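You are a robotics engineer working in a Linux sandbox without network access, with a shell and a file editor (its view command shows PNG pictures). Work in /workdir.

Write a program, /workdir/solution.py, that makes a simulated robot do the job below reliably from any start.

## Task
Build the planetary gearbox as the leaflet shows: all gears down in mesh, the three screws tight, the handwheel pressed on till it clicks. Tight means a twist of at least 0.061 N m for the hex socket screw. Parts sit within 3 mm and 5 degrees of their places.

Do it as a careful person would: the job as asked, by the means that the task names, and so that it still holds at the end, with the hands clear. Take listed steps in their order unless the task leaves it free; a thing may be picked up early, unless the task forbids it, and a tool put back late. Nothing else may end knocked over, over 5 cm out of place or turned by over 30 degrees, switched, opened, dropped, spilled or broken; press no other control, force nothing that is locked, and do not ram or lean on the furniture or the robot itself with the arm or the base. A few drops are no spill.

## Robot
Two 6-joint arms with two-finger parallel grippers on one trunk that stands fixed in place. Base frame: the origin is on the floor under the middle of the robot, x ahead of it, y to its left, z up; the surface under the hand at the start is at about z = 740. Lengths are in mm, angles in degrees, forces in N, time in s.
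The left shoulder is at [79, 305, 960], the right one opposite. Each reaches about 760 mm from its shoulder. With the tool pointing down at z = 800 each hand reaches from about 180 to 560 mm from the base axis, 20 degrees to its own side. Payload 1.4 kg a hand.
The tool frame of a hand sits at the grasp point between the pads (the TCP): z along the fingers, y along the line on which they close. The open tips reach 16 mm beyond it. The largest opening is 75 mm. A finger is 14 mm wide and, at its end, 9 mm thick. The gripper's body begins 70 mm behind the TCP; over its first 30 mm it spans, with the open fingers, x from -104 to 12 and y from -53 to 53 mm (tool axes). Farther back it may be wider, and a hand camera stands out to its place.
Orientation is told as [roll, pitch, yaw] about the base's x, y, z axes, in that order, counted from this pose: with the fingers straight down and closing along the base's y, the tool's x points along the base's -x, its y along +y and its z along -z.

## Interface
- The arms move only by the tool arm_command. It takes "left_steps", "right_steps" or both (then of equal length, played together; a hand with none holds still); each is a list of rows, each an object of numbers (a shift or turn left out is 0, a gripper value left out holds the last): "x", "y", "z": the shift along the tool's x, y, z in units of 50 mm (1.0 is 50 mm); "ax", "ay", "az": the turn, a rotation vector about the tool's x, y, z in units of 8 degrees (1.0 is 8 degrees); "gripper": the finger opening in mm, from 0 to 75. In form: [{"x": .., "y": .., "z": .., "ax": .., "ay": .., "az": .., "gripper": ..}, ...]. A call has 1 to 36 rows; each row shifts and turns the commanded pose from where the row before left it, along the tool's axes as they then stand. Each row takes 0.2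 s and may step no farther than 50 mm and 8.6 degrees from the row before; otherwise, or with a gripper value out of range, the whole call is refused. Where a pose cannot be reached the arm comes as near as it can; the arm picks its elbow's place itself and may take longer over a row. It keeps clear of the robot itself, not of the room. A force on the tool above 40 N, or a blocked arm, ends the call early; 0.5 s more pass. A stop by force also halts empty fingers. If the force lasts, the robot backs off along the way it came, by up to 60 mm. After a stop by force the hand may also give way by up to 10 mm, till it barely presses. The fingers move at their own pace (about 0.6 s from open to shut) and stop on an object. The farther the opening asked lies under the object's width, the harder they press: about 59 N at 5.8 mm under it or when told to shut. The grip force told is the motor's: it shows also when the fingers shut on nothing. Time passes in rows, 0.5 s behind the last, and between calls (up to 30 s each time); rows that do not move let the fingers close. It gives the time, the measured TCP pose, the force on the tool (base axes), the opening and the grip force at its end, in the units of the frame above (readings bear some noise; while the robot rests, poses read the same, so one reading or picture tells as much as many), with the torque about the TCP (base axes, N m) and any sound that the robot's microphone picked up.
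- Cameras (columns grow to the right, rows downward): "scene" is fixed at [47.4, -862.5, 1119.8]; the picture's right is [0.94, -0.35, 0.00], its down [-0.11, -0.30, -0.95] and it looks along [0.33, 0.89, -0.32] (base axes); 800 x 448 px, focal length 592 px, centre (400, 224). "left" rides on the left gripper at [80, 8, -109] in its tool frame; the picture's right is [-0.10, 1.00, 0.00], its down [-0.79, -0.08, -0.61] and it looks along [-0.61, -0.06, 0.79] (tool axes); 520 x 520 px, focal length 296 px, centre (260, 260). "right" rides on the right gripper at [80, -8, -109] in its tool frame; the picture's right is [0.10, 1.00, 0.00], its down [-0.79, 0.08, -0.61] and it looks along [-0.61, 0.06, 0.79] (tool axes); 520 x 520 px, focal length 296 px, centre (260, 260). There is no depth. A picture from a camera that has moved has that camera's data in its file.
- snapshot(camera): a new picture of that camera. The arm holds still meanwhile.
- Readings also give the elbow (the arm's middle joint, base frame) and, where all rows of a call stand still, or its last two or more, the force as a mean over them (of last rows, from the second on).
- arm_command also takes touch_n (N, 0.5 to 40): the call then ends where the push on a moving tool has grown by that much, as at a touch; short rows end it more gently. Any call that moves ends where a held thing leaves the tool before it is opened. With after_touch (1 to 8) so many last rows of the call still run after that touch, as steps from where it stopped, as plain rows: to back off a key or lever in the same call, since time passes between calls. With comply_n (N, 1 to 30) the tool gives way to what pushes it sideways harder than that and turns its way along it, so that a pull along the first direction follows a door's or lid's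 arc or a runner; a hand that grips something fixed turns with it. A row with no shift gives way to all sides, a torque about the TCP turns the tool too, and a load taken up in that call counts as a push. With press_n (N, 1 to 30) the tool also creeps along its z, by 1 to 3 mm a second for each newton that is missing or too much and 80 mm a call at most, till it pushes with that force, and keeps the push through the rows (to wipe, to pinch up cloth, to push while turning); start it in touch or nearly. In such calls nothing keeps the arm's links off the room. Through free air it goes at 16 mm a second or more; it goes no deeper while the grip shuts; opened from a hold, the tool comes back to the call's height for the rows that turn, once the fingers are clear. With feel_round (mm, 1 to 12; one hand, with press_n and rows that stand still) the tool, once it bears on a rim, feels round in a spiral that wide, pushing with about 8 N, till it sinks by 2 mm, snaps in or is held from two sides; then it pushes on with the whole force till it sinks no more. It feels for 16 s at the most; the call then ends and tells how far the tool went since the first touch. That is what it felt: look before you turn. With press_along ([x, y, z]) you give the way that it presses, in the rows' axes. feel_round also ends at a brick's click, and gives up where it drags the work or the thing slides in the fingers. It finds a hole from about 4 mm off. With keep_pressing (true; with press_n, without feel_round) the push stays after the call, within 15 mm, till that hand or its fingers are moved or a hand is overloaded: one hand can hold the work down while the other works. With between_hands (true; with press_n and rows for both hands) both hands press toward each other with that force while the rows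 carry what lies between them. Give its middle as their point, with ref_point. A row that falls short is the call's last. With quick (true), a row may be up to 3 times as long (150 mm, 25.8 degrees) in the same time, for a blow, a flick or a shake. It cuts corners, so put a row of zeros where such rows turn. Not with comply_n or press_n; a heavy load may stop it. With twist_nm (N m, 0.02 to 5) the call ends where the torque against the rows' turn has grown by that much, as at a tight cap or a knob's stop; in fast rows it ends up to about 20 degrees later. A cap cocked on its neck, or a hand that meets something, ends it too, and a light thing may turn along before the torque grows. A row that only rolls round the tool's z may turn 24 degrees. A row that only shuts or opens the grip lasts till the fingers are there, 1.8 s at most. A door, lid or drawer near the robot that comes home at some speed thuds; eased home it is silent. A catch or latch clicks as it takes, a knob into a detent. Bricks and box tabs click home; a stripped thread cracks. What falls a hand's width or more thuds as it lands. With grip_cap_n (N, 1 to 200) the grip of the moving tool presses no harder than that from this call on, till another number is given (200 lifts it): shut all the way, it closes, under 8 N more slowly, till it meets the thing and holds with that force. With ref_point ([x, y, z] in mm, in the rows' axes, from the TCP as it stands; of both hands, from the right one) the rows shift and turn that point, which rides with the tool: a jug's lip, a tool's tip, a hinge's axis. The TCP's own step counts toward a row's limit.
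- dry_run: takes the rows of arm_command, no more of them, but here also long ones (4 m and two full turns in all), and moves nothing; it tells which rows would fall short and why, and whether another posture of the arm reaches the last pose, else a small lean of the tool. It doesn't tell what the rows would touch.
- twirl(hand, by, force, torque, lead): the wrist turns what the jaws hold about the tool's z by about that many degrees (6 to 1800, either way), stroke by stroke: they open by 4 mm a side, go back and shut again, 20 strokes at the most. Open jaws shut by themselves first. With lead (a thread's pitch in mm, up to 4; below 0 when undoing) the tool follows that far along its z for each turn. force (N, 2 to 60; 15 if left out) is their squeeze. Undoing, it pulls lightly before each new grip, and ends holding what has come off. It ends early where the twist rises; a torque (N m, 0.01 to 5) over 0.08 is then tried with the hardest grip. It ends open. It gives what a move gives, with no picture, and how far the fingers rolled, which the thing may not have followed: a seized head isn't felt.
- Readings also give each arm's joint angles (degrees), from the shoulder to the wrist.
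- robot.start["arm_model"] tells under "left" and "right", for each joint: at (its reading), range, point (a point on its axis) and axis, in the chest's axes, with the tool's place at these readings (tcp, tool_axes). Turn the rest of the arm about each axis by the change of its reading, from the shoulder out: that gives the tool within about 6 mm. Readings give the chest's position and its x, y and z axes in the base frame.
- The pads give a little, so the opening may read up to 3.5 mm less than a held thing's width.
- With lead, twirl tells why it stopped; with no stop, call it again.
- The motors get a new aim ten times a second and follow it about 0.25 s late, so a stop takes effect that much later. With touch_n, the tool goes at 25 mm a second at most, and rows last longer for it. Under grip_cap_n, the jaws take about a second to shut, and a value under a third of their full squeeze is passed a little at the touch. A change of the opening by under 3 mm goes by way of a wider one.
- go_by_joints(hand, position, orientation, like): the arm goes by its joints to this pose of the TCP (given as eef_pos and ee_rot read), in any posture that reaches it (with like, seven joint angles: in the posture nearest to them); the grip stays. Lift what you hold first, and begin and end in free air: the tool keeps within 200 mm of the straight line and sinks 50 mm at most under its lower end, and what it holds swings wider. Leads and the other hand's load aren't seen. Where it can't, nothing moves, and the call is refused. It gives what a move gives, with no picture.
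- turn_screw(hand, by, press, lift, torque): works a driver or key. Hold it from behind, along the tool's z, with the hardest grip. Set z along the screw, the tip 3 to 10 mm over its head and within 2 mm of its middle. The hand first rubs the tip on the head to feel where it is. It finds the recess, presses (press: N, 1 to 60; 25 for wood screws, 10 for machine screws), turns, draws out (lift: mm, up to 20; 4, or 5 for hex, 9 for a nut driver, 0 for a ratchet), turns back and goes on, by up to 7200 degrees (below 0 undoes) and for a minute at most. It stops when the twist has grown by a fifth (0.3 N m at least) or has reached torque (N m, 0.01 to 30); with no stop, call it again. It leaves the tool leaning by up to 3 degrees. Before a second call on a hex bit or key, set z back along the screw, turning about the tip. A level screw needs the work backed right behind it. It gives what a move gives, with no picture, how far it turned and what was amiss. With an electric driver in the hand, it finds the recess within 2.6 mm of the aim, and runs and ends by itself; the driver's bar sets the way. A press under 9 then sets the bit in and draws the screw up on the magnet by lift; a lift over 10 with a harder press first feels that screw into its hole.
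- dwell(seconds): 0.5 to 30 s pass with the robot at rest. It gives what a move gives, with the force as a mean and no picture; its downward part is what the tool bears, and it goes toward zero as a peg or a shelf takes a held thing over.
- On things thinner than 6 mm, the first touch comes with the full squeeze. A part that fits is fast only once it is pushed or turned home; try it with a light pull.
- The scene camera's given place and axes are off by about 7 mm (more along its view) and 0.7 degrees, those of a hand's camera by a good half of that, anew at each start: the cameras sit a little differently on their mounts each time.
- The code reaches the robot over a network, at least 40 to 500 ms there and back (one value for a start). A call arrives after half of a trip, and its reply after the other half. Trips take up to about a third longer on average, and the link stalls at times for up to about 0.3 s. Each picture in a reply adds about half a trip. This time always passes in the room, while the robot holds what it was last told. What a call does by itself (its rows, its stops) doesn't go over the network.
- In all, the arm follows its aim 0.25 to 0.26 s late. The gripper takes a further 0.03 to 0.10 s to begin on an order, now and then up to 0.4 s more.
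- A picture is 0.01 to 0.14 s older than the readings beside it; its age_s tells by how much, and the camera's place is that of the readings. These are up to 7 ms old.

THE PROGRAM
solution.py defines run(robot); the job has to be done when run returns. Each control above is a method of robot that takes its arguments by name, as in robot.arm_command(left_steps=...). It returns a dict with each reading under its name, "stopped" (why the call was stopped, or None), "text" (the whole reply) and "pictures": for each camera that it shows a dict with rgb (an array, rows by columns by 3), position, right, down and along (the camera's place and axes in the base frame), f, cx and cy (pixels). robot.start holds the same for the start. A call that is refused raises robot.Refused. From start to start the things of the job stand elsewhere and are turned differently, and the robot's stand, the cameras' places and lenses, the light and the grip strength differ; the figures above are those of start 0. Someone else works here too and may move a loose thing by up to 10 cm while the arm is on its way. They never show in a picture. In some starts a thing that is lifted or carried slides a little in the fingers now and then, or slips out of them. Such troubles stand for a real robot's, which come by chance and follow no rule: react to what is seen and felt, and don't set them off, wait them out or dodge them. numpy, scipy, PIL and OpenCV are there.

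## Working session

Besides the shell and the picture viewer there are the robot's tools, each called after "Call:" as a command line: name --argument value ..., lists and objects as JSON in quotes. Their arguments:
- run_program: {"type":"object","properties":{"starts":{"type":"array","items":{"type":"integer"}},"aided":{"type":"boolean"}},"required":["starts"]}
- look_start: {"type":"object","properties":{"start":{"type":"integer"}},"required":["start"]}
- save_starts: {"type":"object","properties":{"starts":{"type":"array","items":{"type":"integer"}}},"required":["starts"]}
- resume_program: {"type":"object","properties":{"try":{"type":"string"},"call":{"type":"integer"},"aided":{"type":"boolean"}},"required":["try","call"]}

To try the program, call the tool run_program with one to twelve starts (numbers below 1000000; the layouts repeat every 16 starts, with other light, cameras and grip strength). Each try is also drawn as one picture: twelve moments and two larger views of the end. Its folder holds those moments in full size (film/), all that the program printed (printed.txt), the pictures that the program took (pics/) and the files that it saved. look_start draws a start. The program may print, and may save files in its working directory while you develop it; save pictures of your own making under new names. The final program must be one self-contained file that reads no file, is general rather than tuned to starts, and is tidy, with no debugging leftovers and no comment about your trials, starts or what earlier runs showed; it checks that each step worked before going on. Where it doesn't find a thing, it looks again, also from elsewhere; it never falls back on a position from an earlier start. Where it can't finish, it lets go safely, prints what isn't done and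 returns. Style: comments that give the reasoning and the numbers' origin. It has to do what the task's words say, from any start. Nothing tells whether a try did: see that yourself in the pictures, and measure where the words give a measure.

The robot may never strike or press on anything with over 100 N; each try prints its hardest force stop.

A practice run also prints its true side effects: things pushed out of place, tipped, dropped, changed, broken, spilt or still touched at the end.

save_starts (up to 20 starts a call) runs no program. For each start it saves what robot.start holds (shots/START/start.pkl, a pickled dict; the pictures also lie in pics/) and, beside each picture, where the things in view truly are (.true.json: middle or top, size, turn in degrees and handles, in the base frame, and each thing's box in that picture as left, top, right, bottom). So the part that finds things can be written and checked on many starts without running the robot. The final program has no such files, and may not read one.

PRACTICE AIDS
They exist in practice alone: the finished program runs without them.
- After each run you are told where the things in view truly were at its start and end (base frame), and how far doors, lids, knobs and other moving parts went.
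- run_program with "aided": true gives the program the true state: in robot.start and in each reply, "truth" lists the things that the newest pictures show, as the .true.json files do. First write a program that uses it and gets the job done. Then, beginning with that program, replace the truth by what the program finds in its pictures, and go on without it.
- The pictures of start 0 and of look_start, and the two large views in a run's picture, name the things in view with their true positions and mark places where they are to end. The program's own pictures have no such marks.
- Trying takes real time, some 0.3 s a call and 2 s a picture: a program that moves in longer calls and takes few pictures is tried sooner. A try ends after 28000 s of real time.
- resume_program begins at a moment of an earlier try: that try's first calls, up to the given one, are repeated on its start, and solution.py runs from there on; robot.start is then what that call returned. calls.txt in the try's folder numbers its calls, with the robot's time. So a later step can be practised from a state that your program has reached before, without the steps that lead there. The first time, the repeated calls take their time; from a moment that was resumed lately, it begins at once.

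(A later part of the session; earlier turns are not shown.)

```bash
cd /workdir; sed -n 1,420p src/65_work.py
```

```text
# ---------------------------------------------------------------- the job
# Heights of a part's underside in the base's frame: at rest, where it has to find its seat's mouth,
# and where it first meets anything. They were read from the arm when parts touched there.
HEIGHTS = {
    BEARING: (10.7, 28.0, 28.0),        # on a collar; the post
    SUN: (10.7, 21.0, 21.0),            # on a collar; the pin
    PLANET: (10.9, 17.7, 28.0),         # on its bearing; that bearing's rim; the post
    RING: (10.0, 22.0, 25.0),           # on the disc; the planets' teeth
    KEEPER: (26.5, 28.0, 48.7),         # the posts sink 1.5 mm into it; the sun's shaft
    SCREW: (28.5, 34.5, 34.5),          # on the mouth of a post's thread; the keeper
    HANDWHEEL: (39.0, 48.7, 48.7),      # clicked home; the sun's shaft
}
KEEPER_TOP = HEIGHTS[KEEPER][0] + KEEPER.height
# Where a part is aimed from try to try (mm along the camera's view and across it).
SEARCH = [(0, 0), (-0.4, 0), (0, -0.4), (-0.8, 0), (0.7, 0), (0, 0.7), (-1.4, 0), (0, -0.8), (1.4, 0), (-2.1, 0), (0, 0)]
WIDE_SEARCH = [(0, 0), (0, 0), (1.8, 0), (0, 1.8), (-1.8, 0), (0, -1.8), (2, 2), (2, -2), (-2, 2), (-2, -2), (0, 0)]
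TOOTH_SEARCH = (0, 0, 0, 0.25, 0, -0.25, 0.5, 0, 0.25, -0.25, 0.5, 0)       # shares of a pitch, after teeth met teeth
# An M5 screw goes 0.8 mm a turn, and its head of 5 mm starts 4 mm above the keeper: five turns.
PITCH, HEAD_HEIGHT, HEAD_GAP = 0.8, 5.0, 4.0
HEAD_GRIP = 2.0                 # the tips end this far under the felt top, which lies 0.6 mm too low
SCREW_OPENING, SCREW_SQUEEZE = 20.0, 3.0        # openings round the head; the second gives 30 to 50 N
TIGHT = 0.09                    # N m beyond the wrist's friction: the task's 0.061 with room for the reading's noise


class Job(Survey):
    mesh = 0.0                  # the turn, in the base's frame, at which a planet meshes
    posts = POST_ANGLES         # in the order in which they get their planets

    # ------------------------------------------------------------ moving parts

    def travel(self, hand, goal, opening=None):
        """Bring a hand to a pose over the bench, with the other one out of its way."""
        for other in self.hands:
            if other is not hand and flat(other.pose.p - self.parking(other).p) > 40:
                self.park(other)
        hand.trail = TRAIL_DOWN
        load = None if hand.thing is None else hand.thing.kind.hull(hand.hold.inverse())
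        way = clear_way(hand, self.room(hand.thing), goal, round(max(hand.opening, opening or 0)), load)
        hand.go(way[0], step=20)
        hand.go(way[1], step=35, grip=opening)
        hand.go(goal, step=20)

    def refind(self, hand, thing, reach, any_yaw=False):
        """Take a picture and correct a loose thing's pose, unless the key is in the way."""
        if self.room().hides((hand.pose @ hand.mount).p, thing.pose):
            return
        view = hand.look()
        hidden = self.dark_solids(thing) if thing.kind.tint is dark else [self.handle()]
        pose = thing.kind.fit(view, thing.pose, reach, hidden, any_yaw)
        if any_yaw and thing.kind.tint is dark:         # a screw may have fallen over
            kind, judged = judge_screw([view], pose, hidden, thing.kind)
            if kind is not thing.kind:
                thing.kind, pose = kind, kind.fit(view, judged, 2, hidden, any_yaw=False)
        if thing.kind is BEARING and self.room().on_board(pose.p) and not view.grazes(pose.p):
            pose, thing.askew = self.among_pegs(view, pose, hidden)
        note(" refind", thing.kind.name, pose.p - thing.pose.p, wrap(pose.yaw - thing.pose.yaw), pose.score, pose.share, view.grazes(thing.pose.p))
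        snap(view, "find", thing.kind, pose)
        found = pose.score > 0.55 and pose.share > 0.3
        if view.grazes(thing.pose.p):           # it only tells how far aside the thing lies
            aside = polar(1, heading(thing.pose.p - view.camera.p) + 90)
            thing.pose = thing.pose.moved(found * aside * (aside @ (pose.p - thing.pose.p)))
        elif found:
            thing.pose = nearest_alike(thing.kind, pose, thing.pose.yaw)
        else:
            raise Trouble(f"the {thing.kind.name} is not where it was")

    def among_pegs(self, view, pose, hidden):
        """A bearing on the board lies flat, sits on a peg or leans on one. Tells its pose, and whether it leans."""
        mask = view.free_of(hidden + [BEARING.hull(pose, 1)]).astype(np.float32)
        board = BOARD.match(view, view.tinted(dark), mask, self.board, 5, 1.0, [-1, 0, 1])
        if board.score > 0.45:
            self.board = board
        peg = min(self.board.at([[*peg, 0] for peg in PEGS]), key=lambda peg: flat(peg - pose.p))
        top = view.locate(view.project(pose.at([0, 0, BEARING.height])), TABLE + PEG_SHOULDER + BEARING.height)
        note(" pegs", flat(pose.p - peg), flat(top - peg), board.score)
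        if flat(top - peg) < 6:
            if pose.p[2] < TABLE + BOARD_TOP + 3:
                pose.p = top - UP * BEARING.height
        elif flat(pose.p - peg) < 20:
            # With one edge on the peg's shoulder it leans by 20 degrees, which lifts its middle by 3.5 mm.
            leaning = BEARING.fit(view, pose.moved(UP * 3.5, polar(20, heading(peg - pose.p) - 90)), 5, hidden)
            note(" leaning", leaning.score, pose.score)
            if leaning.score > pose.score:
                leaning.p, leaning.R = np.append(leaning.at([0, 0, BEARING.middle])[:2], pose.p[2]), pose.R
                return leaning, True
        return pose, False

    def pick(self, hand, thing, lean, way):
        """Take a loose part; False if it turns out to lie otherwise than the grasp needs."""
        kind, grip, hold = thing.kind, GRIPS[thing.kind], holding(thing.kind, way, lean)
        over, tips = (thing.pose @ hold).moved(UP * HOVER), tips_height(kind, lean)
        footing, steep = self.room().footing(over, grip.opening), lean > BUILDING_LEAN
        lookout = viewpoint(hand, self.room(), thing.pose, over, grip.opening, 40 * steep)
        self.travel(hand, lookout, grip.opening)
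        # From low down, a screw does not show how it lies.
        self.refind(hand, thing, 15, any_yaw=not steep or kind.tint is not dark)
        if thing.kind is not kind:
            return False
        eye = (hand.pose @ hand.mount).p
        if np.linalg.norm(lookout.p - over.p) + abs(wrap(lookout.yaw - over.yaw)) > 1:
            self.travel(hand, (thing.pose @ hold).moved(UP * HOVER))
        above = thing.pose.p[2] - TABLE - footing
        # An arm sags as it reaches across, and it is stiffer the nearer it works to its shoulder.
        sag = max(0.02 * hand.side * (over.p[1] - self.base.p[1]), 0)
        beyond = 5 + flat(over.p - shoulder(hand.side)) / 80
        for doubt in (6, 9, 12):
            # The open tips touch the ground beside the part: that tells its height better than any picture.
            touch = (thing.pose @ hold).moved(-UP * (above + tips))
            hand.descend(touch, beyond, height=HOVER - 5)
            error = hand.pose.p[2] - touch.p[2]
            note(" touch", hand.pose.p - touch.p, turn_vector(hand.pose.R @ touch.R.T), hand.force, beyond, sag)
            if error < sag + doubt:             # higher up, they have met something else
                sight = thing.pose.p - eye
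                thing.pose = thing.pose.moved(sight * error / sight[2])
            self.refind(hand, thing, 6 + lean / 7)
            if 4.5 - beyond < error < sag + doubt:      # lower down, they may have met nothing
                break
        else:
            raise Trouble("the fingers do not reach the ground beside the " + kind.name)
        for _ in range(3):
            off = rz(-hand.pose.yaw) @ (hand.pose.p - (thing.pose @ hold).p)
            note(" at grasp", off)
            if abs(off[0]) < 2 and abs(off[1]) < min(grip.width / 6, 2.5) and abs(off[2]) < 2.2 + tips * (tips < 2):
                break
            hand.descend(thing.pose @ hold, height=30)
        if hand.touching:
            hand.ease()
        hand.set_grip(0)
        note(" shut", hand.opening, hand.reply[hand.name + "_finger_force"], ((thing.pose @ hold).inverse() @ hand.pose).p)
        hand.thing, hand.hold, hand.first_hold = thing, thing.pose.inverse() @ hand.pose, None
        self.see_held(hand.look(), 8)
        self.draw_clear(hand)
        hand.rise(35)
        return True

    def draw_clear(self, hand):
        """A standing screw topples at a touch, so a part beside one is drawn away before it is lifted."""
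        thing = hand.thing
        rim = thing.pose.at([[*point, 1.0] for layer in thing.kind.layers for point in along_line(layer[2][0], 4)])
        if all(min(map(flat, rim - other.pose.p)) > 10 for other in self.loose if other.kind is SCREW and other is not thing):
            return
        room = self.room(thing)
        shift = max(circle(8, 0, 16), key=lambda shift: room.gaps(rim + shift).min())
        note(" draw clear", shift, room.gaps(rim).min(), room.gaps(rim + shift).min())
        hand.follow([hand.pose.moved(shift * share) for share in np.linspace(0.2, 1, 5)], 0)

    def see_held(self, view, reach=6):
        """Correct the held part's place in the fingers."""
        hand = view.hand
        kind, before = hand.thing.kind, view.tool @ hand.hold.inverse()
        if not hand.holds():
            raise Trouble(f"the {kind.name} is not in the fingers")
        pose = kind.fit(view, before, reach, [self.handle()], any_yaw=False)
        snap(view, "held", kind, pose)
        note(" held", (view.tool.inverse() @ pose).p, rz(-view.tool.yaw - 180) @ (pose.p - before.p), wrap(pose.yaw - before.yaw), pose.score, pose.share, hand.opening)
        if pose.score < 0.55 or pose.share < 0.3 or view.grazes(before.p):
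            return
        if hand.first_hold is not None:
            # A part that seems to have come toward the camera has slid down: it lies farther along the line of sight.
            first = view.tool @ hand.first_hold.inverse()
            sight = pose.at([0, 0, kind.middle]) - view.camera.p
            sight /= -sight[2]
            pose = pose.moved(sight * (pose.p[2] - first.p[2]))
            slid = (first.p - pose.p)[:2] @ sight[:2] / (flat(sight) ** 2 + 0.03)
            note("  SLID", slid) if slid > 1.8 else 0
            pose = pose.moved(sight * slid * (slid > 1.8))
        hand.hold = pose.inverse() @ view.tool
        hand.first_hold = hand.first_hold or hand.hold

    def let_go(self, hand):
        hand.ease()
        hand.set_grip(GRIPS[hand.thing.kind].width + 7)
        hand.thing = hand.hold = None
        hand.rise(50)

    def put_down(self, hand, taker=None):
        """Set the held part on a free place of the bench; taker is the grasp that is to take it from there."""
        thing = hand.thing
        spot = self.free_spot(thing, hand, taker)
        self.travel(hand, (spot @ hand.hold).moved(UP * 35))
        self.see_held(hand.look())
        hand.descend(spot @ hand.hold, beyond=7)
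        note(" put down", spot.p, hand.part.p - spot.p, hand.force)
        thing.pose, thing.askew = Pose([*hand.part.p[:2], TABLE], rz(hand.part.yaw)), False
        self.let_go(hand)
        if thing.kind is LYING:         # it may have rolled
            self.refind(hand, thing, 15, any_yaw=True)

    # ------------------------------------------------------------ planning

    def seats(self, kind):
        """Where a part of this kind may go next, in the base's frame; gears are turned so that they mesh."""
        # The ring turns 18/48 as far as a planet; a planet's tooth on its post's line meets a gap of the ring.
        axes = rz({PLANET: self.mesh, RING: self.mesh * 18 / 48}.get(kind, 0))
        rest = HEIGHTS[kind][0]
        places = [UP * rest] if kind.count == 1 else [polar(POST_CIRCLE, angle, rest) for angle in self.posts]
        free = [Pose(place, axes) for place in places if all(flat(thing.pose.p - place) > 10 for thing in self.placed(kind))]
        return free[:1] if kind is PLANET else free

    def order_posts(self):
        """Neighbouring planets leave the fingers little room, so the post where that matters most is served first."""
        def as_last(angle):
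            room, rest = self.room(), HEIGHTS[PLANET][0]
            for other in (angle - 120, angle + 120):
                room.add_part(PLANET, self.base @ Pose(polar(POST_CIRCLE, other, rest)))
            seat = self.base @ Pose(polar(POST_CIRCLE, angle, rest), rz(self.mesh))
            grasps = [((lean / 10) ** 2, (hand, holding(PLANET, 0, lean))) for hand, lean in product(self.hands, LEANS[:5])]
            return cheapest(grasps, lambda grasp: best_place(grasp[0], room, PLANET, [seat], grasp[1], seat.p[2])[0])[0]
        self.posts = sorted(POST_ANGLES, key=as_last, reverse=True)
        note("posts", self.posts, [as_last(angle) for angle in self.posts])

    def best_seat(self, hand, room, kind, hold):
        if kind is LYING:
            kind, hold = SCREW, STOOD_UP.inverse() @ hold
        seats = [self.base @ seat for seat in self.seats(kind)]
        floor = KEEPER_TOP + 1 if kind is SCREW else HEIGHTS[kind][0]       # what is lower cannot be in the way
        return best_place(hand, room, kind, seats, hold, self.base.p[2] + floor)

    def free_spot(self, thing, giver, taker):
        """A bare place among the parts where one hand can set a thing down and a given grasp take it again."""
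        kind, room = thing.kind, self.room(thing)
        hand, lean, way = taker or (giver, 0, GRIPS[kind].ways[0])
        grid = np.array([[x, y, TABLE] for x in range(220, 560, 15) for y in range(-450, 450, 15)])
        gaps = room.gaps(grid + UP, filled=True) - kind.radius
        bare = self.bench.bare(grid[:, None] + np.vstack([circle(kind.radius + 8, 0, 12), [[0, 0, 0]]])).mean(1)
        inside = np.array([self.inside(place) for place in grid])
        reaches = [np.linalg.norm((grid - shoulder(arm.side))[:, :2], axis=1) for arm in (giver, hand)]
        rough = (4 * ramp(gaps, 45, 5) ** 2 + 3 * (1 - bare) + 3 * ramp(inside, 0, -40) + ramp(grid[:, 0], 280, 220)
                 + 2 * ramp(reaches[0], 380, 520) + 3 * ramp(reaches[1], 380, 500)
                 + np.linalg.norm(grid - self.base.p, axis=1) / 400)
        rough[(gaps < 5) | (inside < -40) | (bare < 0.4)] = np.inf
        options = []
        while rough.min() < np.inf and len(options) < 150:
            best = int(np.argmin(rough))
            options += [(rough[best], Pose(grid[best], rz(yaw))) for yaw in np.arange(0, kind.period or 1, 30)]
            rough[np.linalg.norm(grid - grid[best], axis=1) < 40] = np.inf

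        def cost_of(spot):
            cost = best_place(giver, room, kind, [spot], giver.hold)[0]
            return cost if cost == np.inf else cost + best_pick(hand, room, Thing(kind, spot), lean, way)[0]
        spot = cheapest(options, cost_of)[1]
        if spot is None:
            raise Trouble(f"there is no room to set the {kind.name} down")
        return best_place(giver, room, kind, [spot], giver.hold)[1]

    def plan(self, thing, relays):
        """The grasp (hand, lean, way) to take a part with, and the one that takes it over, if any.

        Where no grasp suits both its place and its seat, it is first set down where one does.
        """
        kind, room = thing.kind, self.room(thing)
        grasps = list(product(self.hands, LEANS, GRIPS[kind].ways))
        if kind is LYING:
            fitting = [(((lean - 45) / 4) ** 2, (hand, lean, way)) for hand, lean, way in grasps if lean >= LYING_LEAN and not way]
        else:
            fitting = [((lean / 10) ** 2, (hand, lean, way)) for hand, lean, way in grasps if abs(lean) <= BUILDING_LEAN]

        @lru_cache(maxsize=None)
        def placing(hand, lean, way):
            return self.best_seat(hand, room, kind, holding(kind, way, lean))[0]

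        @lru_cache(maxsize=None)
        def picking(hand, lean, way):
            return best_pick(hand, room, thing, lean, way)
        onto, taker = cheapest(fitting, lambda grasp: placing(*grasp))
        if taker is None:
            raise Trouble(f"no hand reaches the seat of the {kind.name}")
        direct, grasp = cheapest(fitting, lambda grasp: picking(*grasp)[0] + placing(*grasp))
        lift, giver = cheapest([((grasp[1] / 25) ** 2, grasp) for grasp in grasps], lambda grasp: picking(*grasp)[0])
        if giver is None:
            raise Trouble(f"no hand can take the {kind.name}")
        relay = direct > lift + onto + 3 * (1 + relays)
        grasp = giver if relay else grasp
        note("==", kind.name, thing.pose.p, "relay" if relay else "direct", grasp[0].name, grasp[1], picking(*grasp)[0], onto, direct, lift, "t", max(hand.reply["time_s"] for hand in self.hands))
        thing.pose = picking(*grasp)[1]
        return grasp, taker if relay else None

    def fetch(self, thing):
        """Take a loose part so that it can be built in; tells the hand."""
        for relays in range(5):
            self.failed_picks.append(thing.pose.p)
            (hand, lean, way), taker = self.plan(thing, relays)
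            picked = self.pick(hand, thing, lean, way)
            self.failed_picks.pop()
            if picked and taker is None and not thing.askew:
                return hand
            if picked:
                self.put_down(hand, taker)
        raise Trouble(f"the {thing.kind.name} could not be brought to its seat")

    # ------------------------------------------------------------ building

    def sighted(self, view, thing, reach):
        """A built part's pose as this view shows it, in the base's frame."""
        pose = self.base @ thing.pose
        hidden = view.hand.load(view.tool)
        for other in self.built:
            place = self.base @ other.pose
            if other is not thing and other.kind is not BEARING and thing.kind in (SUN, PLANET) and (
                    other.kind is RING or flat(place.p - view.camera.p) < flat(pose.p - view.camera.p)):
                hidden = hidden + other.kind.solids(place)
        seen = thing.kind.fit(view, pose, reach, hidden)
        local = self.base.inverse() @ seen
        local.score, local.share = seen.score, seen.share
        snap(view, "after", thing.kind, seen) if reach > 3 else 0
        note(" built" if reach > 3 else "   gear", thing.kind.name, rz(self.base.yaw - view.tool.yaw - 180) @ (local.p - thing.pose.p), wrap(local.yaw - thing.pose.yaw, thing.kind.period or 1), seen.score, seen.share)
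        return local

    def see_gears(self, view):
        """Note how the teeth stand. The gears turn together, so each one that shows tells it for all."""
        total = 0.02 * polar(1, self.mesh * 18)         # a tooth's pitch counts as a full turn here
        for gear in [] if self.placed(RING) else self.placed(SUN) + self.placed(PLANET):
            seen = self.sighted(view, gear, 1.5)
            # A planet turns 12/18 as far as the sun, the other way; a tooth of the sun meets its gap.
            mesh = seen.yaw if gear.kind is PLANET else 10 - seen.yaw * 12 / 18
            total = total + polar(seen.share ** 3 * (seen.score > 0.75), mesh * 18)
            note("     mesh", wrap(mesh, 20))
        self.mesh = heading(total) / 18

    def approach(self, hand):
        """Carry the held part over its seat, which is told in the base's frame."""
        kind = hand.thing.kind
        for _ in range(3):
            seat = self.best_seat(hand, self.room(hand.thing), kind, hand.hold)[1]
            if seat is None:
                raise Trouble(f"the hand does not reach the seat of the {kind.name}")
            seat, before = self.base.inverse() @ seat, self.base
            self.travel(hand, (self.base @ Pose([*seat.p[:2], HEIGHTS[kind][2] + 36], seat.R)) @ hand.hold)
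            view = hand.look()
            self.see_held(view)
            if not self.see_base(view, 6):
                hand.go(within_reach(hand, hand.pose.moved(UP * 70)), rest=2)
                if not self.find_base([view, hand.look()]):
                    raise Trouble("the base is not where it was")
            elif flat(self.base.p - before.p) < 12:
                self.see_gears(view)
                return seat
        raise Trouble("the base does not stay in its place")

    def insert(self, hand):
        """Lower the held part onto a seat, and tell that seat."""
        kind, seat, aside = hand.thing.kind, self.approach(hand), np.zeros(3)
        rest, entry, first = HEIGHTS[kind]
        down, clashes, entered = rest + np.clip((entry - rest) / 2, 2.5, 5), 0, 0
        # A planet that comes down too near the sun lands on it, so it is better off a little too far out.
        outward, away = seat.p * [1, 1, 0] / POST_CIRCLE * (kind is PLANET), 0.4

        def tool(height):
            meshed = nearest_alike(kind, self.seats(kind)[0], seat.yaw) @ Pose([0, 0, 0], rz(TOOTH_SEARCH[clashes] * kind.period))
            return self.base @ Pose([*seat.p[:2], height], meshed.R) @ hand.hold

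        def part():
            return self.base.inverse() @ hand.part

        def check(held):
            view = hand.look()
            if held:
                self.see_held(view)
            snap(view, "tried", kind, hand.part) if not held else 0
            self.see_base(view, 3)
            self.see_gears(view)
        # A trial run stops just short of the work: it shows how the joints trail there.
        hand.descend(tool(first + (9 if kind is SCREW else 4)))
        check(True)
        note(" @ trial", where(self, hand, seat), hand.trail)
        hand.heard = ""
        for along, across in SEARCH:
            # Planets seem about 0.5 mm nearer to the camera than they are.
            dither = rz(hand.pose.yaw + 180) @ [along / 2 - 0.5 if kind is PLANET else along, across, 0] + self.base.R @ outward * away
            hand.descend(tool(entry).moved(aside + dither), beyond=5, height=30 + first - entry)
            note(" @ in", where(self, hand, seat), hand.force, "aside", rz(-hand.pose.yaw - 180) @ aside, along, across, away)
            miss = self.base.R @ (part().p - seat.p) * [1, 1, 0] - dither
            aside = shortened(aside - shortened(miss, 2.0) / 2, 2.5)
            for _ in range(2):
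                height = part().p[2]
                hand.press(max(height - rest, 0) if height < entry - 3 else 1, PUSH)
                note(" @ on", where(self, hand, seat), hand.force)
                if not rest + 1.5 < part().p[2] < min(entry - 3, height - 1):
                    break
            if entry == first and 0.5 < part().p[2] - first < 8:
                # Nothing stands that high: the part hangs lower than was thought, along the camera's line of sight.
                sight = hand.part.p - (hand.pose @ hand.mount).p
                hand.hold = hand.first_hold = hand.part.moved(sight * (first - 0.5 - part().p[2]) / sight[2]).inverse() @ hand.pose
                note(" @ lower", where(self, hand, seat))
            if part().p[2] > rest + 2 and (kind in (PLANET, RING) or part().p[2] < entry - 2):
                # Teeth that stand on teeth, and a part that sticks in its fit, come free when it is rocked.
                swing = 120 / max(kind.radius, 20)
                hand.swivel(hand.part.p, swing * np.array([0.5, 1, 0.5, 0, -0.5, -1, -0.5, 0]), PUSH)
                hand.press(max(part().p[2] - rest, 0) if part().p[2] < entry - 2 else 1, PUSH)
                note(" @ rocked", where(self, hand, seat), hand.force)
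            if kind is HANDWHEEL and part().p[2] < entry - 3 and not hand.heard:
                hand.press(2, 2.5 * PUSH)
            # A gear that gets into its seat again and again, but not down, is held up by the fingers.
            entered += kind in (PLANET, RING) and part().p[2] < entry - 2.2
            if hand.heard if kind is HANDWHEEL else part().p[2] < down or entered > 2:
                return Pose(seat.p, rz(part().yaw) if kind is not KEEPER else seat.R)
            level, height = self.base.p[2], part().p[2]
            check(kind is not SCREW)        # the dark hole would pass for the screw's tip
            self.base = self.base.moved(UP * (level - self.base.p[2]))      # the arm bends while it pushes
            note(" @ down", where(self, hand, seat), hand.force)
            clashes += kind in (PLANET, RING) and height > 20.5
            if height > entry + 1.2:
                away = away + 1.0 if away < 3 else 0.0
            elif height > entry - 2.2:
                away = max(away - 0.7, -0.6)
        raise Trouble(f"the {kind.name} did not go down")

    def insert_lying(self, hand):
        """A screw that was taken lying goes in with the hand leaning the other way.

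        It would swivel between the pads under a push, so it is only lowered. The camera now looks along it
        and cannot tell how far it sticks out, so it first feels the keeper's top beside the hole.
        """
        screw = hand.thing
        screw.kind, hand.hold, hand.first_hold = SCREW, STOOD_UP.inverse() @ hand.hold, None

        def lower(shift, z, beyond=1.5):
            """Tells how high the tip has come to rest, and how far from where it was aimed."""
```

```bash
cd /workdir; sed -n 420,640p src/65_work.py
```

```text
            """Tells how high the tip has come to rest, and how far from where it was aimed."""
            goal = (self.base @ seat).moved(shift)
            hand.descend(Pose([*goal.p[:2], z], goal.R) @ hand.hold, beyond, height=30)
            landed = hand.part.p
            view = hand.look()
            if not beyond:              # lower down, the dark hole would pass for the screw
                self.see_held(view)
            self.see_base(view, 3)
            note(" @ lowered", where(self, hand, seat), landed[2], hand.force, truly(self, hand))
            return landed[2], (landed - goal.p) * [1, 1, 0]
        try:
            seat, aside = self.approach(hand), np.zeros(3)
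            top = self.base.p[2] + KEEPER_TOP
            lower(aside, top + 9, 0)
            top = lower(self.base.R @ seat.p * [1, 1, 0] * -6 / POST_CIRCLE, top - 3)[0]
            for along, across in WIDE_SEARCH:
                z, miss = lower(aside + rz(hand.pose.yaw + 180) @ [along, across, 0], top - 5)
                if z < top - 2:         # the counterbore is 3 mm deep; from there the screw drops into the hole
                    return seat
                top, aside = max(top, z), shortened(aside - shortened(aside + miss, 2.0) / 2, 2.5)
            raise Trouble("the screw did not go down")
        except Trouble:
            screw.kind, hand.hold, hand.first_hold = LYING, STOOD_UP @ hand.hold, None
            raise

    def add(self, kind):
        things = [thing for thing in self.loose if thing.kind is kind or (thing.kind, kind) == (LYING, SCREW)]
        if not things:
            raise Trouble(f"a {kind.name} was not found")
        if kind is PLANET and not self.placed(PLANET):
            self.order_posts()
        # A lying screw needs the most room, so it gets the first choice of a hole.
        thing = min(things, key=lambda thing: (self.failures_at(thing), thing.kind is not LYING, flat(thing.pose.p - self.base.p)))
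        hand = self.fetch(thing)
        thing.pose = self.insert_lying(hand) if thing.kind is LYING else self.insert(hand)
        self.loose.remove(thing)
        self.built.append(thing)
        self.let_go(hand)
        for _ in range(3):
            view = hand.look()
            self.see_base(view)
            self.see_gears(view)
            seen = self.sighted(view, thing, 6)
            if seen.score > 0.45 and flat(seen.p - thing.pose.p) < 4.5:
                return
            hand.rise(25)
        self.built.remove(thing)
        raise Trouble(f"the {kind.name} does not show on its seat")

    # ------------------------------------------------------------ the screws

    def strokes(self, screw):
        """The hand, lean and yaws (clockwise) of the longest stroke round a screw."""
        room, place = self.room(screw), self.base.at([*screw.pose.p[:2], KEEPER_TOP - 8])
        options = []
        for hand, lean in product(self.hands, (0, 7, -7, 14, -14)):
            yaws = hand.outward(place) + np.arange(105, -106, -7.0)
            tools = [Pose(place) @ holding(SCREW, yaw, lean) for yaw in yaws]
            free = [min(hand.spare(tool, PUSH), hand.spare(tool.moved(UP * 35))) > 4
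                    and room.clearance(tool, (8, SCREW_OPENING), self.base.p[2] + KEEPER_TOP + 1) > 2 for tool in tools]
            for good, run in groupby(zip(yaws, free), lambda pair: pair[1]):
                run = [yaw for yaw, _ in run]
                if good and len(run) > 3:           # a leaning finger grips less of the head
                    worth = np.log(len(run) - 1) - (lean / 11) ** 2 - flat(place - shoulder(hand.side)) / 2000
                    options.append((worth, hand, lean, run))
        if not options:
            raise Trouble("no hand can turn a screw")
        return max(options, key=lambda option: option[0])[1:]

    def come_to_head(self, hand, screw, hold, z, beyond=0.0):
        """Bring the fingertips to height z over a screw; tells how far off they are, by a new picture."""
        def goal():
            return Pose([*self.base.at(screw.pose.p + UP * 10)[:2], z - GRIPS[SCREW].tips]) @ hold
        hand.descend(goal(), beyond, height=26)
        view = hand.look()
        snap(view, "head", SCREW, self.base @ Pose([*screw.pose.p[:2], KEEPER_TOP - 10]))
        if not self.see_base(view, 5) and not self.find_base([view]):
            raise Trouble("the base is not where it was")
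        note("  regrip" if not beyond else "  felt", rz(-hand.pose.yaw - 180) @ (hand.pose.p - goal().p), z + hand.pose.p[2] - goal().p[2] - self.base.p[2] - KEEPER_TOP, self.base.yaw, hand.force, "t", hand.reply["time_s"])
        return hand.pose.p - goal().p

    def feel_head(self, hand, screw, hold, z):
        """The height of a screw's top, felt with shut fingers near height z; pictures tell it less well."""
        hand.rise(z + TIP + 12 - hand.pose.p[2])
        hand.set_grip(0)
        for _ in range(4):
            off = self.come_to_head(hand, screw, hold, z, beyond=6)
            z += off[2] if flat(off) < 2.5 else 0
            if flat(off) < 2.5 and off[2] > -2.5:
                hand.rise(12)
                hand.set_grip(SCREW_OPENING)
                return z
        raise Trouble("a screw's head was not felt")

    def take_head(self, hand, screw, hold, z, lowest):
        """Shut the fingers on a screw's head, with their tips at about height z."""
        for _ in range(8):
            off = self.come_to_head(hand, screw, hold, z)
            if flat(off) < 1.8 and lowest - z < off[2] < 0.7:
                hand.set_grip(SCREW_SQUEEZE)
                if hand.opening > 5:
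                    return
                hand.set_grip(SCREW_OPENING)
        raise Trouble("the fingers did not get hold of a screw's head")

    def tighten(self, screw):
        """Drive a screw in with the fingers, stroke by stroke, until its head is down and it resists three times.

        The robot's own twirl lets these soft arms wander off the head, so each stroke starts from a
        fresh, checked grip. The pads slip at about twice the twist asked for, which spares the thread.
        """
        hand, lean, yaws = self.strokes(screw)
        hold, resisted = holding(SCREW, yaws[0], lean), 0
        note("== tighten", hand.name, lean, len(yaws) * 7, "t", hand.reply["time_s"])
        self.travel(hand, Pose(self.base.at([*screw.pose.p[:2], KEEPER_TOP + 25])) @ hold, 0)
        gap = max(HEAD_GAP - screw.turned * PITCH / 360, 0)
        top = self.feel_head(hand, screw, hold, self.base.p[2] + KEEPER_TOP + HEAD_HEIGHT + gap)
        if top < self.base.p[2] + KEEPER_TOP + 2.2:
            self.built.remove(screw)
            raise Trouble("a screw is not in its hole")
        home = top - gap
        for _ in range(30 + int(2500 / (yaws[0] - yaws[-1]))):
            # The tips must stay off the keeper, or the screw would pull them onto it and seem tight.
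            self.take_head(hand, screw, hold, top - HEAD_GRIP - min(top - home, 1) / 2, home - HEAD_GRIP - 1)
            free = (top - home) * 360 / PITCH - 60          # degrees that it should still turn easily
            fast = free > 60 and not resisted
            angles = np.arange(0, min(yaws[0] - yaws[-1], free if fast else 105) + 1, 7 if fast else 3)[1:]
            centre, before = self.base.at(screw.pose.p), hand.pose.yaw
            hand.swivel(centre, [0], PUSH)
            stopped = hand.swivel(centre, -angles, PUSH, twist_nm=TIGHT * (2 if fast else 1))["stopped"]
            angle = (before - hand.pose.yaw + 20) % 360 - 20
            note("   stroke", screw.turned, angle, angles[-1], "STOP" if stopped else "", hand.twist, hand.opening, hand.reply[hand.name + "_finger_force"])
            screw.turned += angle
            top = max(top - angle * PITCH / 360, home)
            resisted = resisted + 1 if stopped and hand.opening > 5 else 0
            hand.ease()
            hand.set_grip(SCREW_OPENING)
            if resisted > 2:
                top, resisted = self.feel_head(hand, screw, hold, top), 0
                note("  head", top - home)
                if top < home + 1 and screw.turned > HEAD_GAP * 360 / PITCH:
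                    screw.tight = True
                    hand.rise(30)
                    return
                top = max(top, home)
        raise Trouble("a screw did not get tight")

    # ------------------------------------------------------------ the whole

    def make_safe(self):
        """Set down what is held, and take both hands away."""
        for hand in self.hands:
            if hand.thing is not None and hand.holds():
                hand.rise(45)
                self.put_down(hand)
            elif hand.pose.p[2] < 830:
                hand.set_grip(min(hand.opening + 8, 75))
                hand.rise(45)
            hand.thing = hand.hold = None
        for hand in self.hands:
            self.park(hand)

    def persist(self, step):
        """Do a step; when it fails, start it over from a new look at the bench."""
        for failures in range(6):
            try:
                if failures:
                    self.make_safe()
                    self.look_again(closer=failures > 1)
                return step()
            except Trouble as trouble:
                print(f"A step failed: {trouble}.")
                note("!! trouble", trouble)
        raise Trouble("one step failed six times")

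    def advance(self):
        """The next step in the leaflet's order: bearings, sun, planets, ring, keeper, screws, handwheel."""
        kind = next(kind for kind in PARTS if len(self.placed(kind)) < kind.count)
        slack = [screw for screw in self.placed(SCREW) if not screw.tight]
        # All three screws go in before one is turned: they keep the keeper on its posts.
        if slack and kind is HANDWHEEL:
            self.tighten(slack[0])
        else:
            self.add(kind)

    def build(self):
        self.survey()
        self.persist(self.take_stock)
        for _ in range(24):             # 16 steps, and some that may have to be done again
            if self.undone():
                self.persist(self.advance)

    def withdraw(self):
        """Leave the bench with empty hands; a part for which no free place is found is set down where it hangs."""
        for _ in range(3):
            try:
                return self.make_safe()
            except Trouble as trouble:
                print(f"Clearing the hands failed: {trouble}.")
            for hand in self.hands:
                with suppress(Trouble):
                    if hand.thing is not None and hand.holds():
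                        hand.press(hand.part.p[2] - TABLE, 0)
                        self.let_go(hand)

    def undone(self):
        missing = [(kind.count - len(self.placed(kind)), kind.name) for kind in PARTS]
        slack = sum(not screw.tight for screw in self.placed(SCREW))
        return [f"{count} x {name} to put in" for count, name in missing if count] + [f"{slack} x screw to tighten"] * (slack > 0)


def run(robot):
    cv2.setNumThreads(1)            # the pictures are small; more threads only cost processor time
    job = Job(robot)
    try:
        job.build()
    except Trouble as trouble:
        print(f"Giving up: {trouble}.")
    job.withdraw()
    print("Not done: " + ", ".join(job.undone()) if job.undone() else "The gearbox is built.")
```

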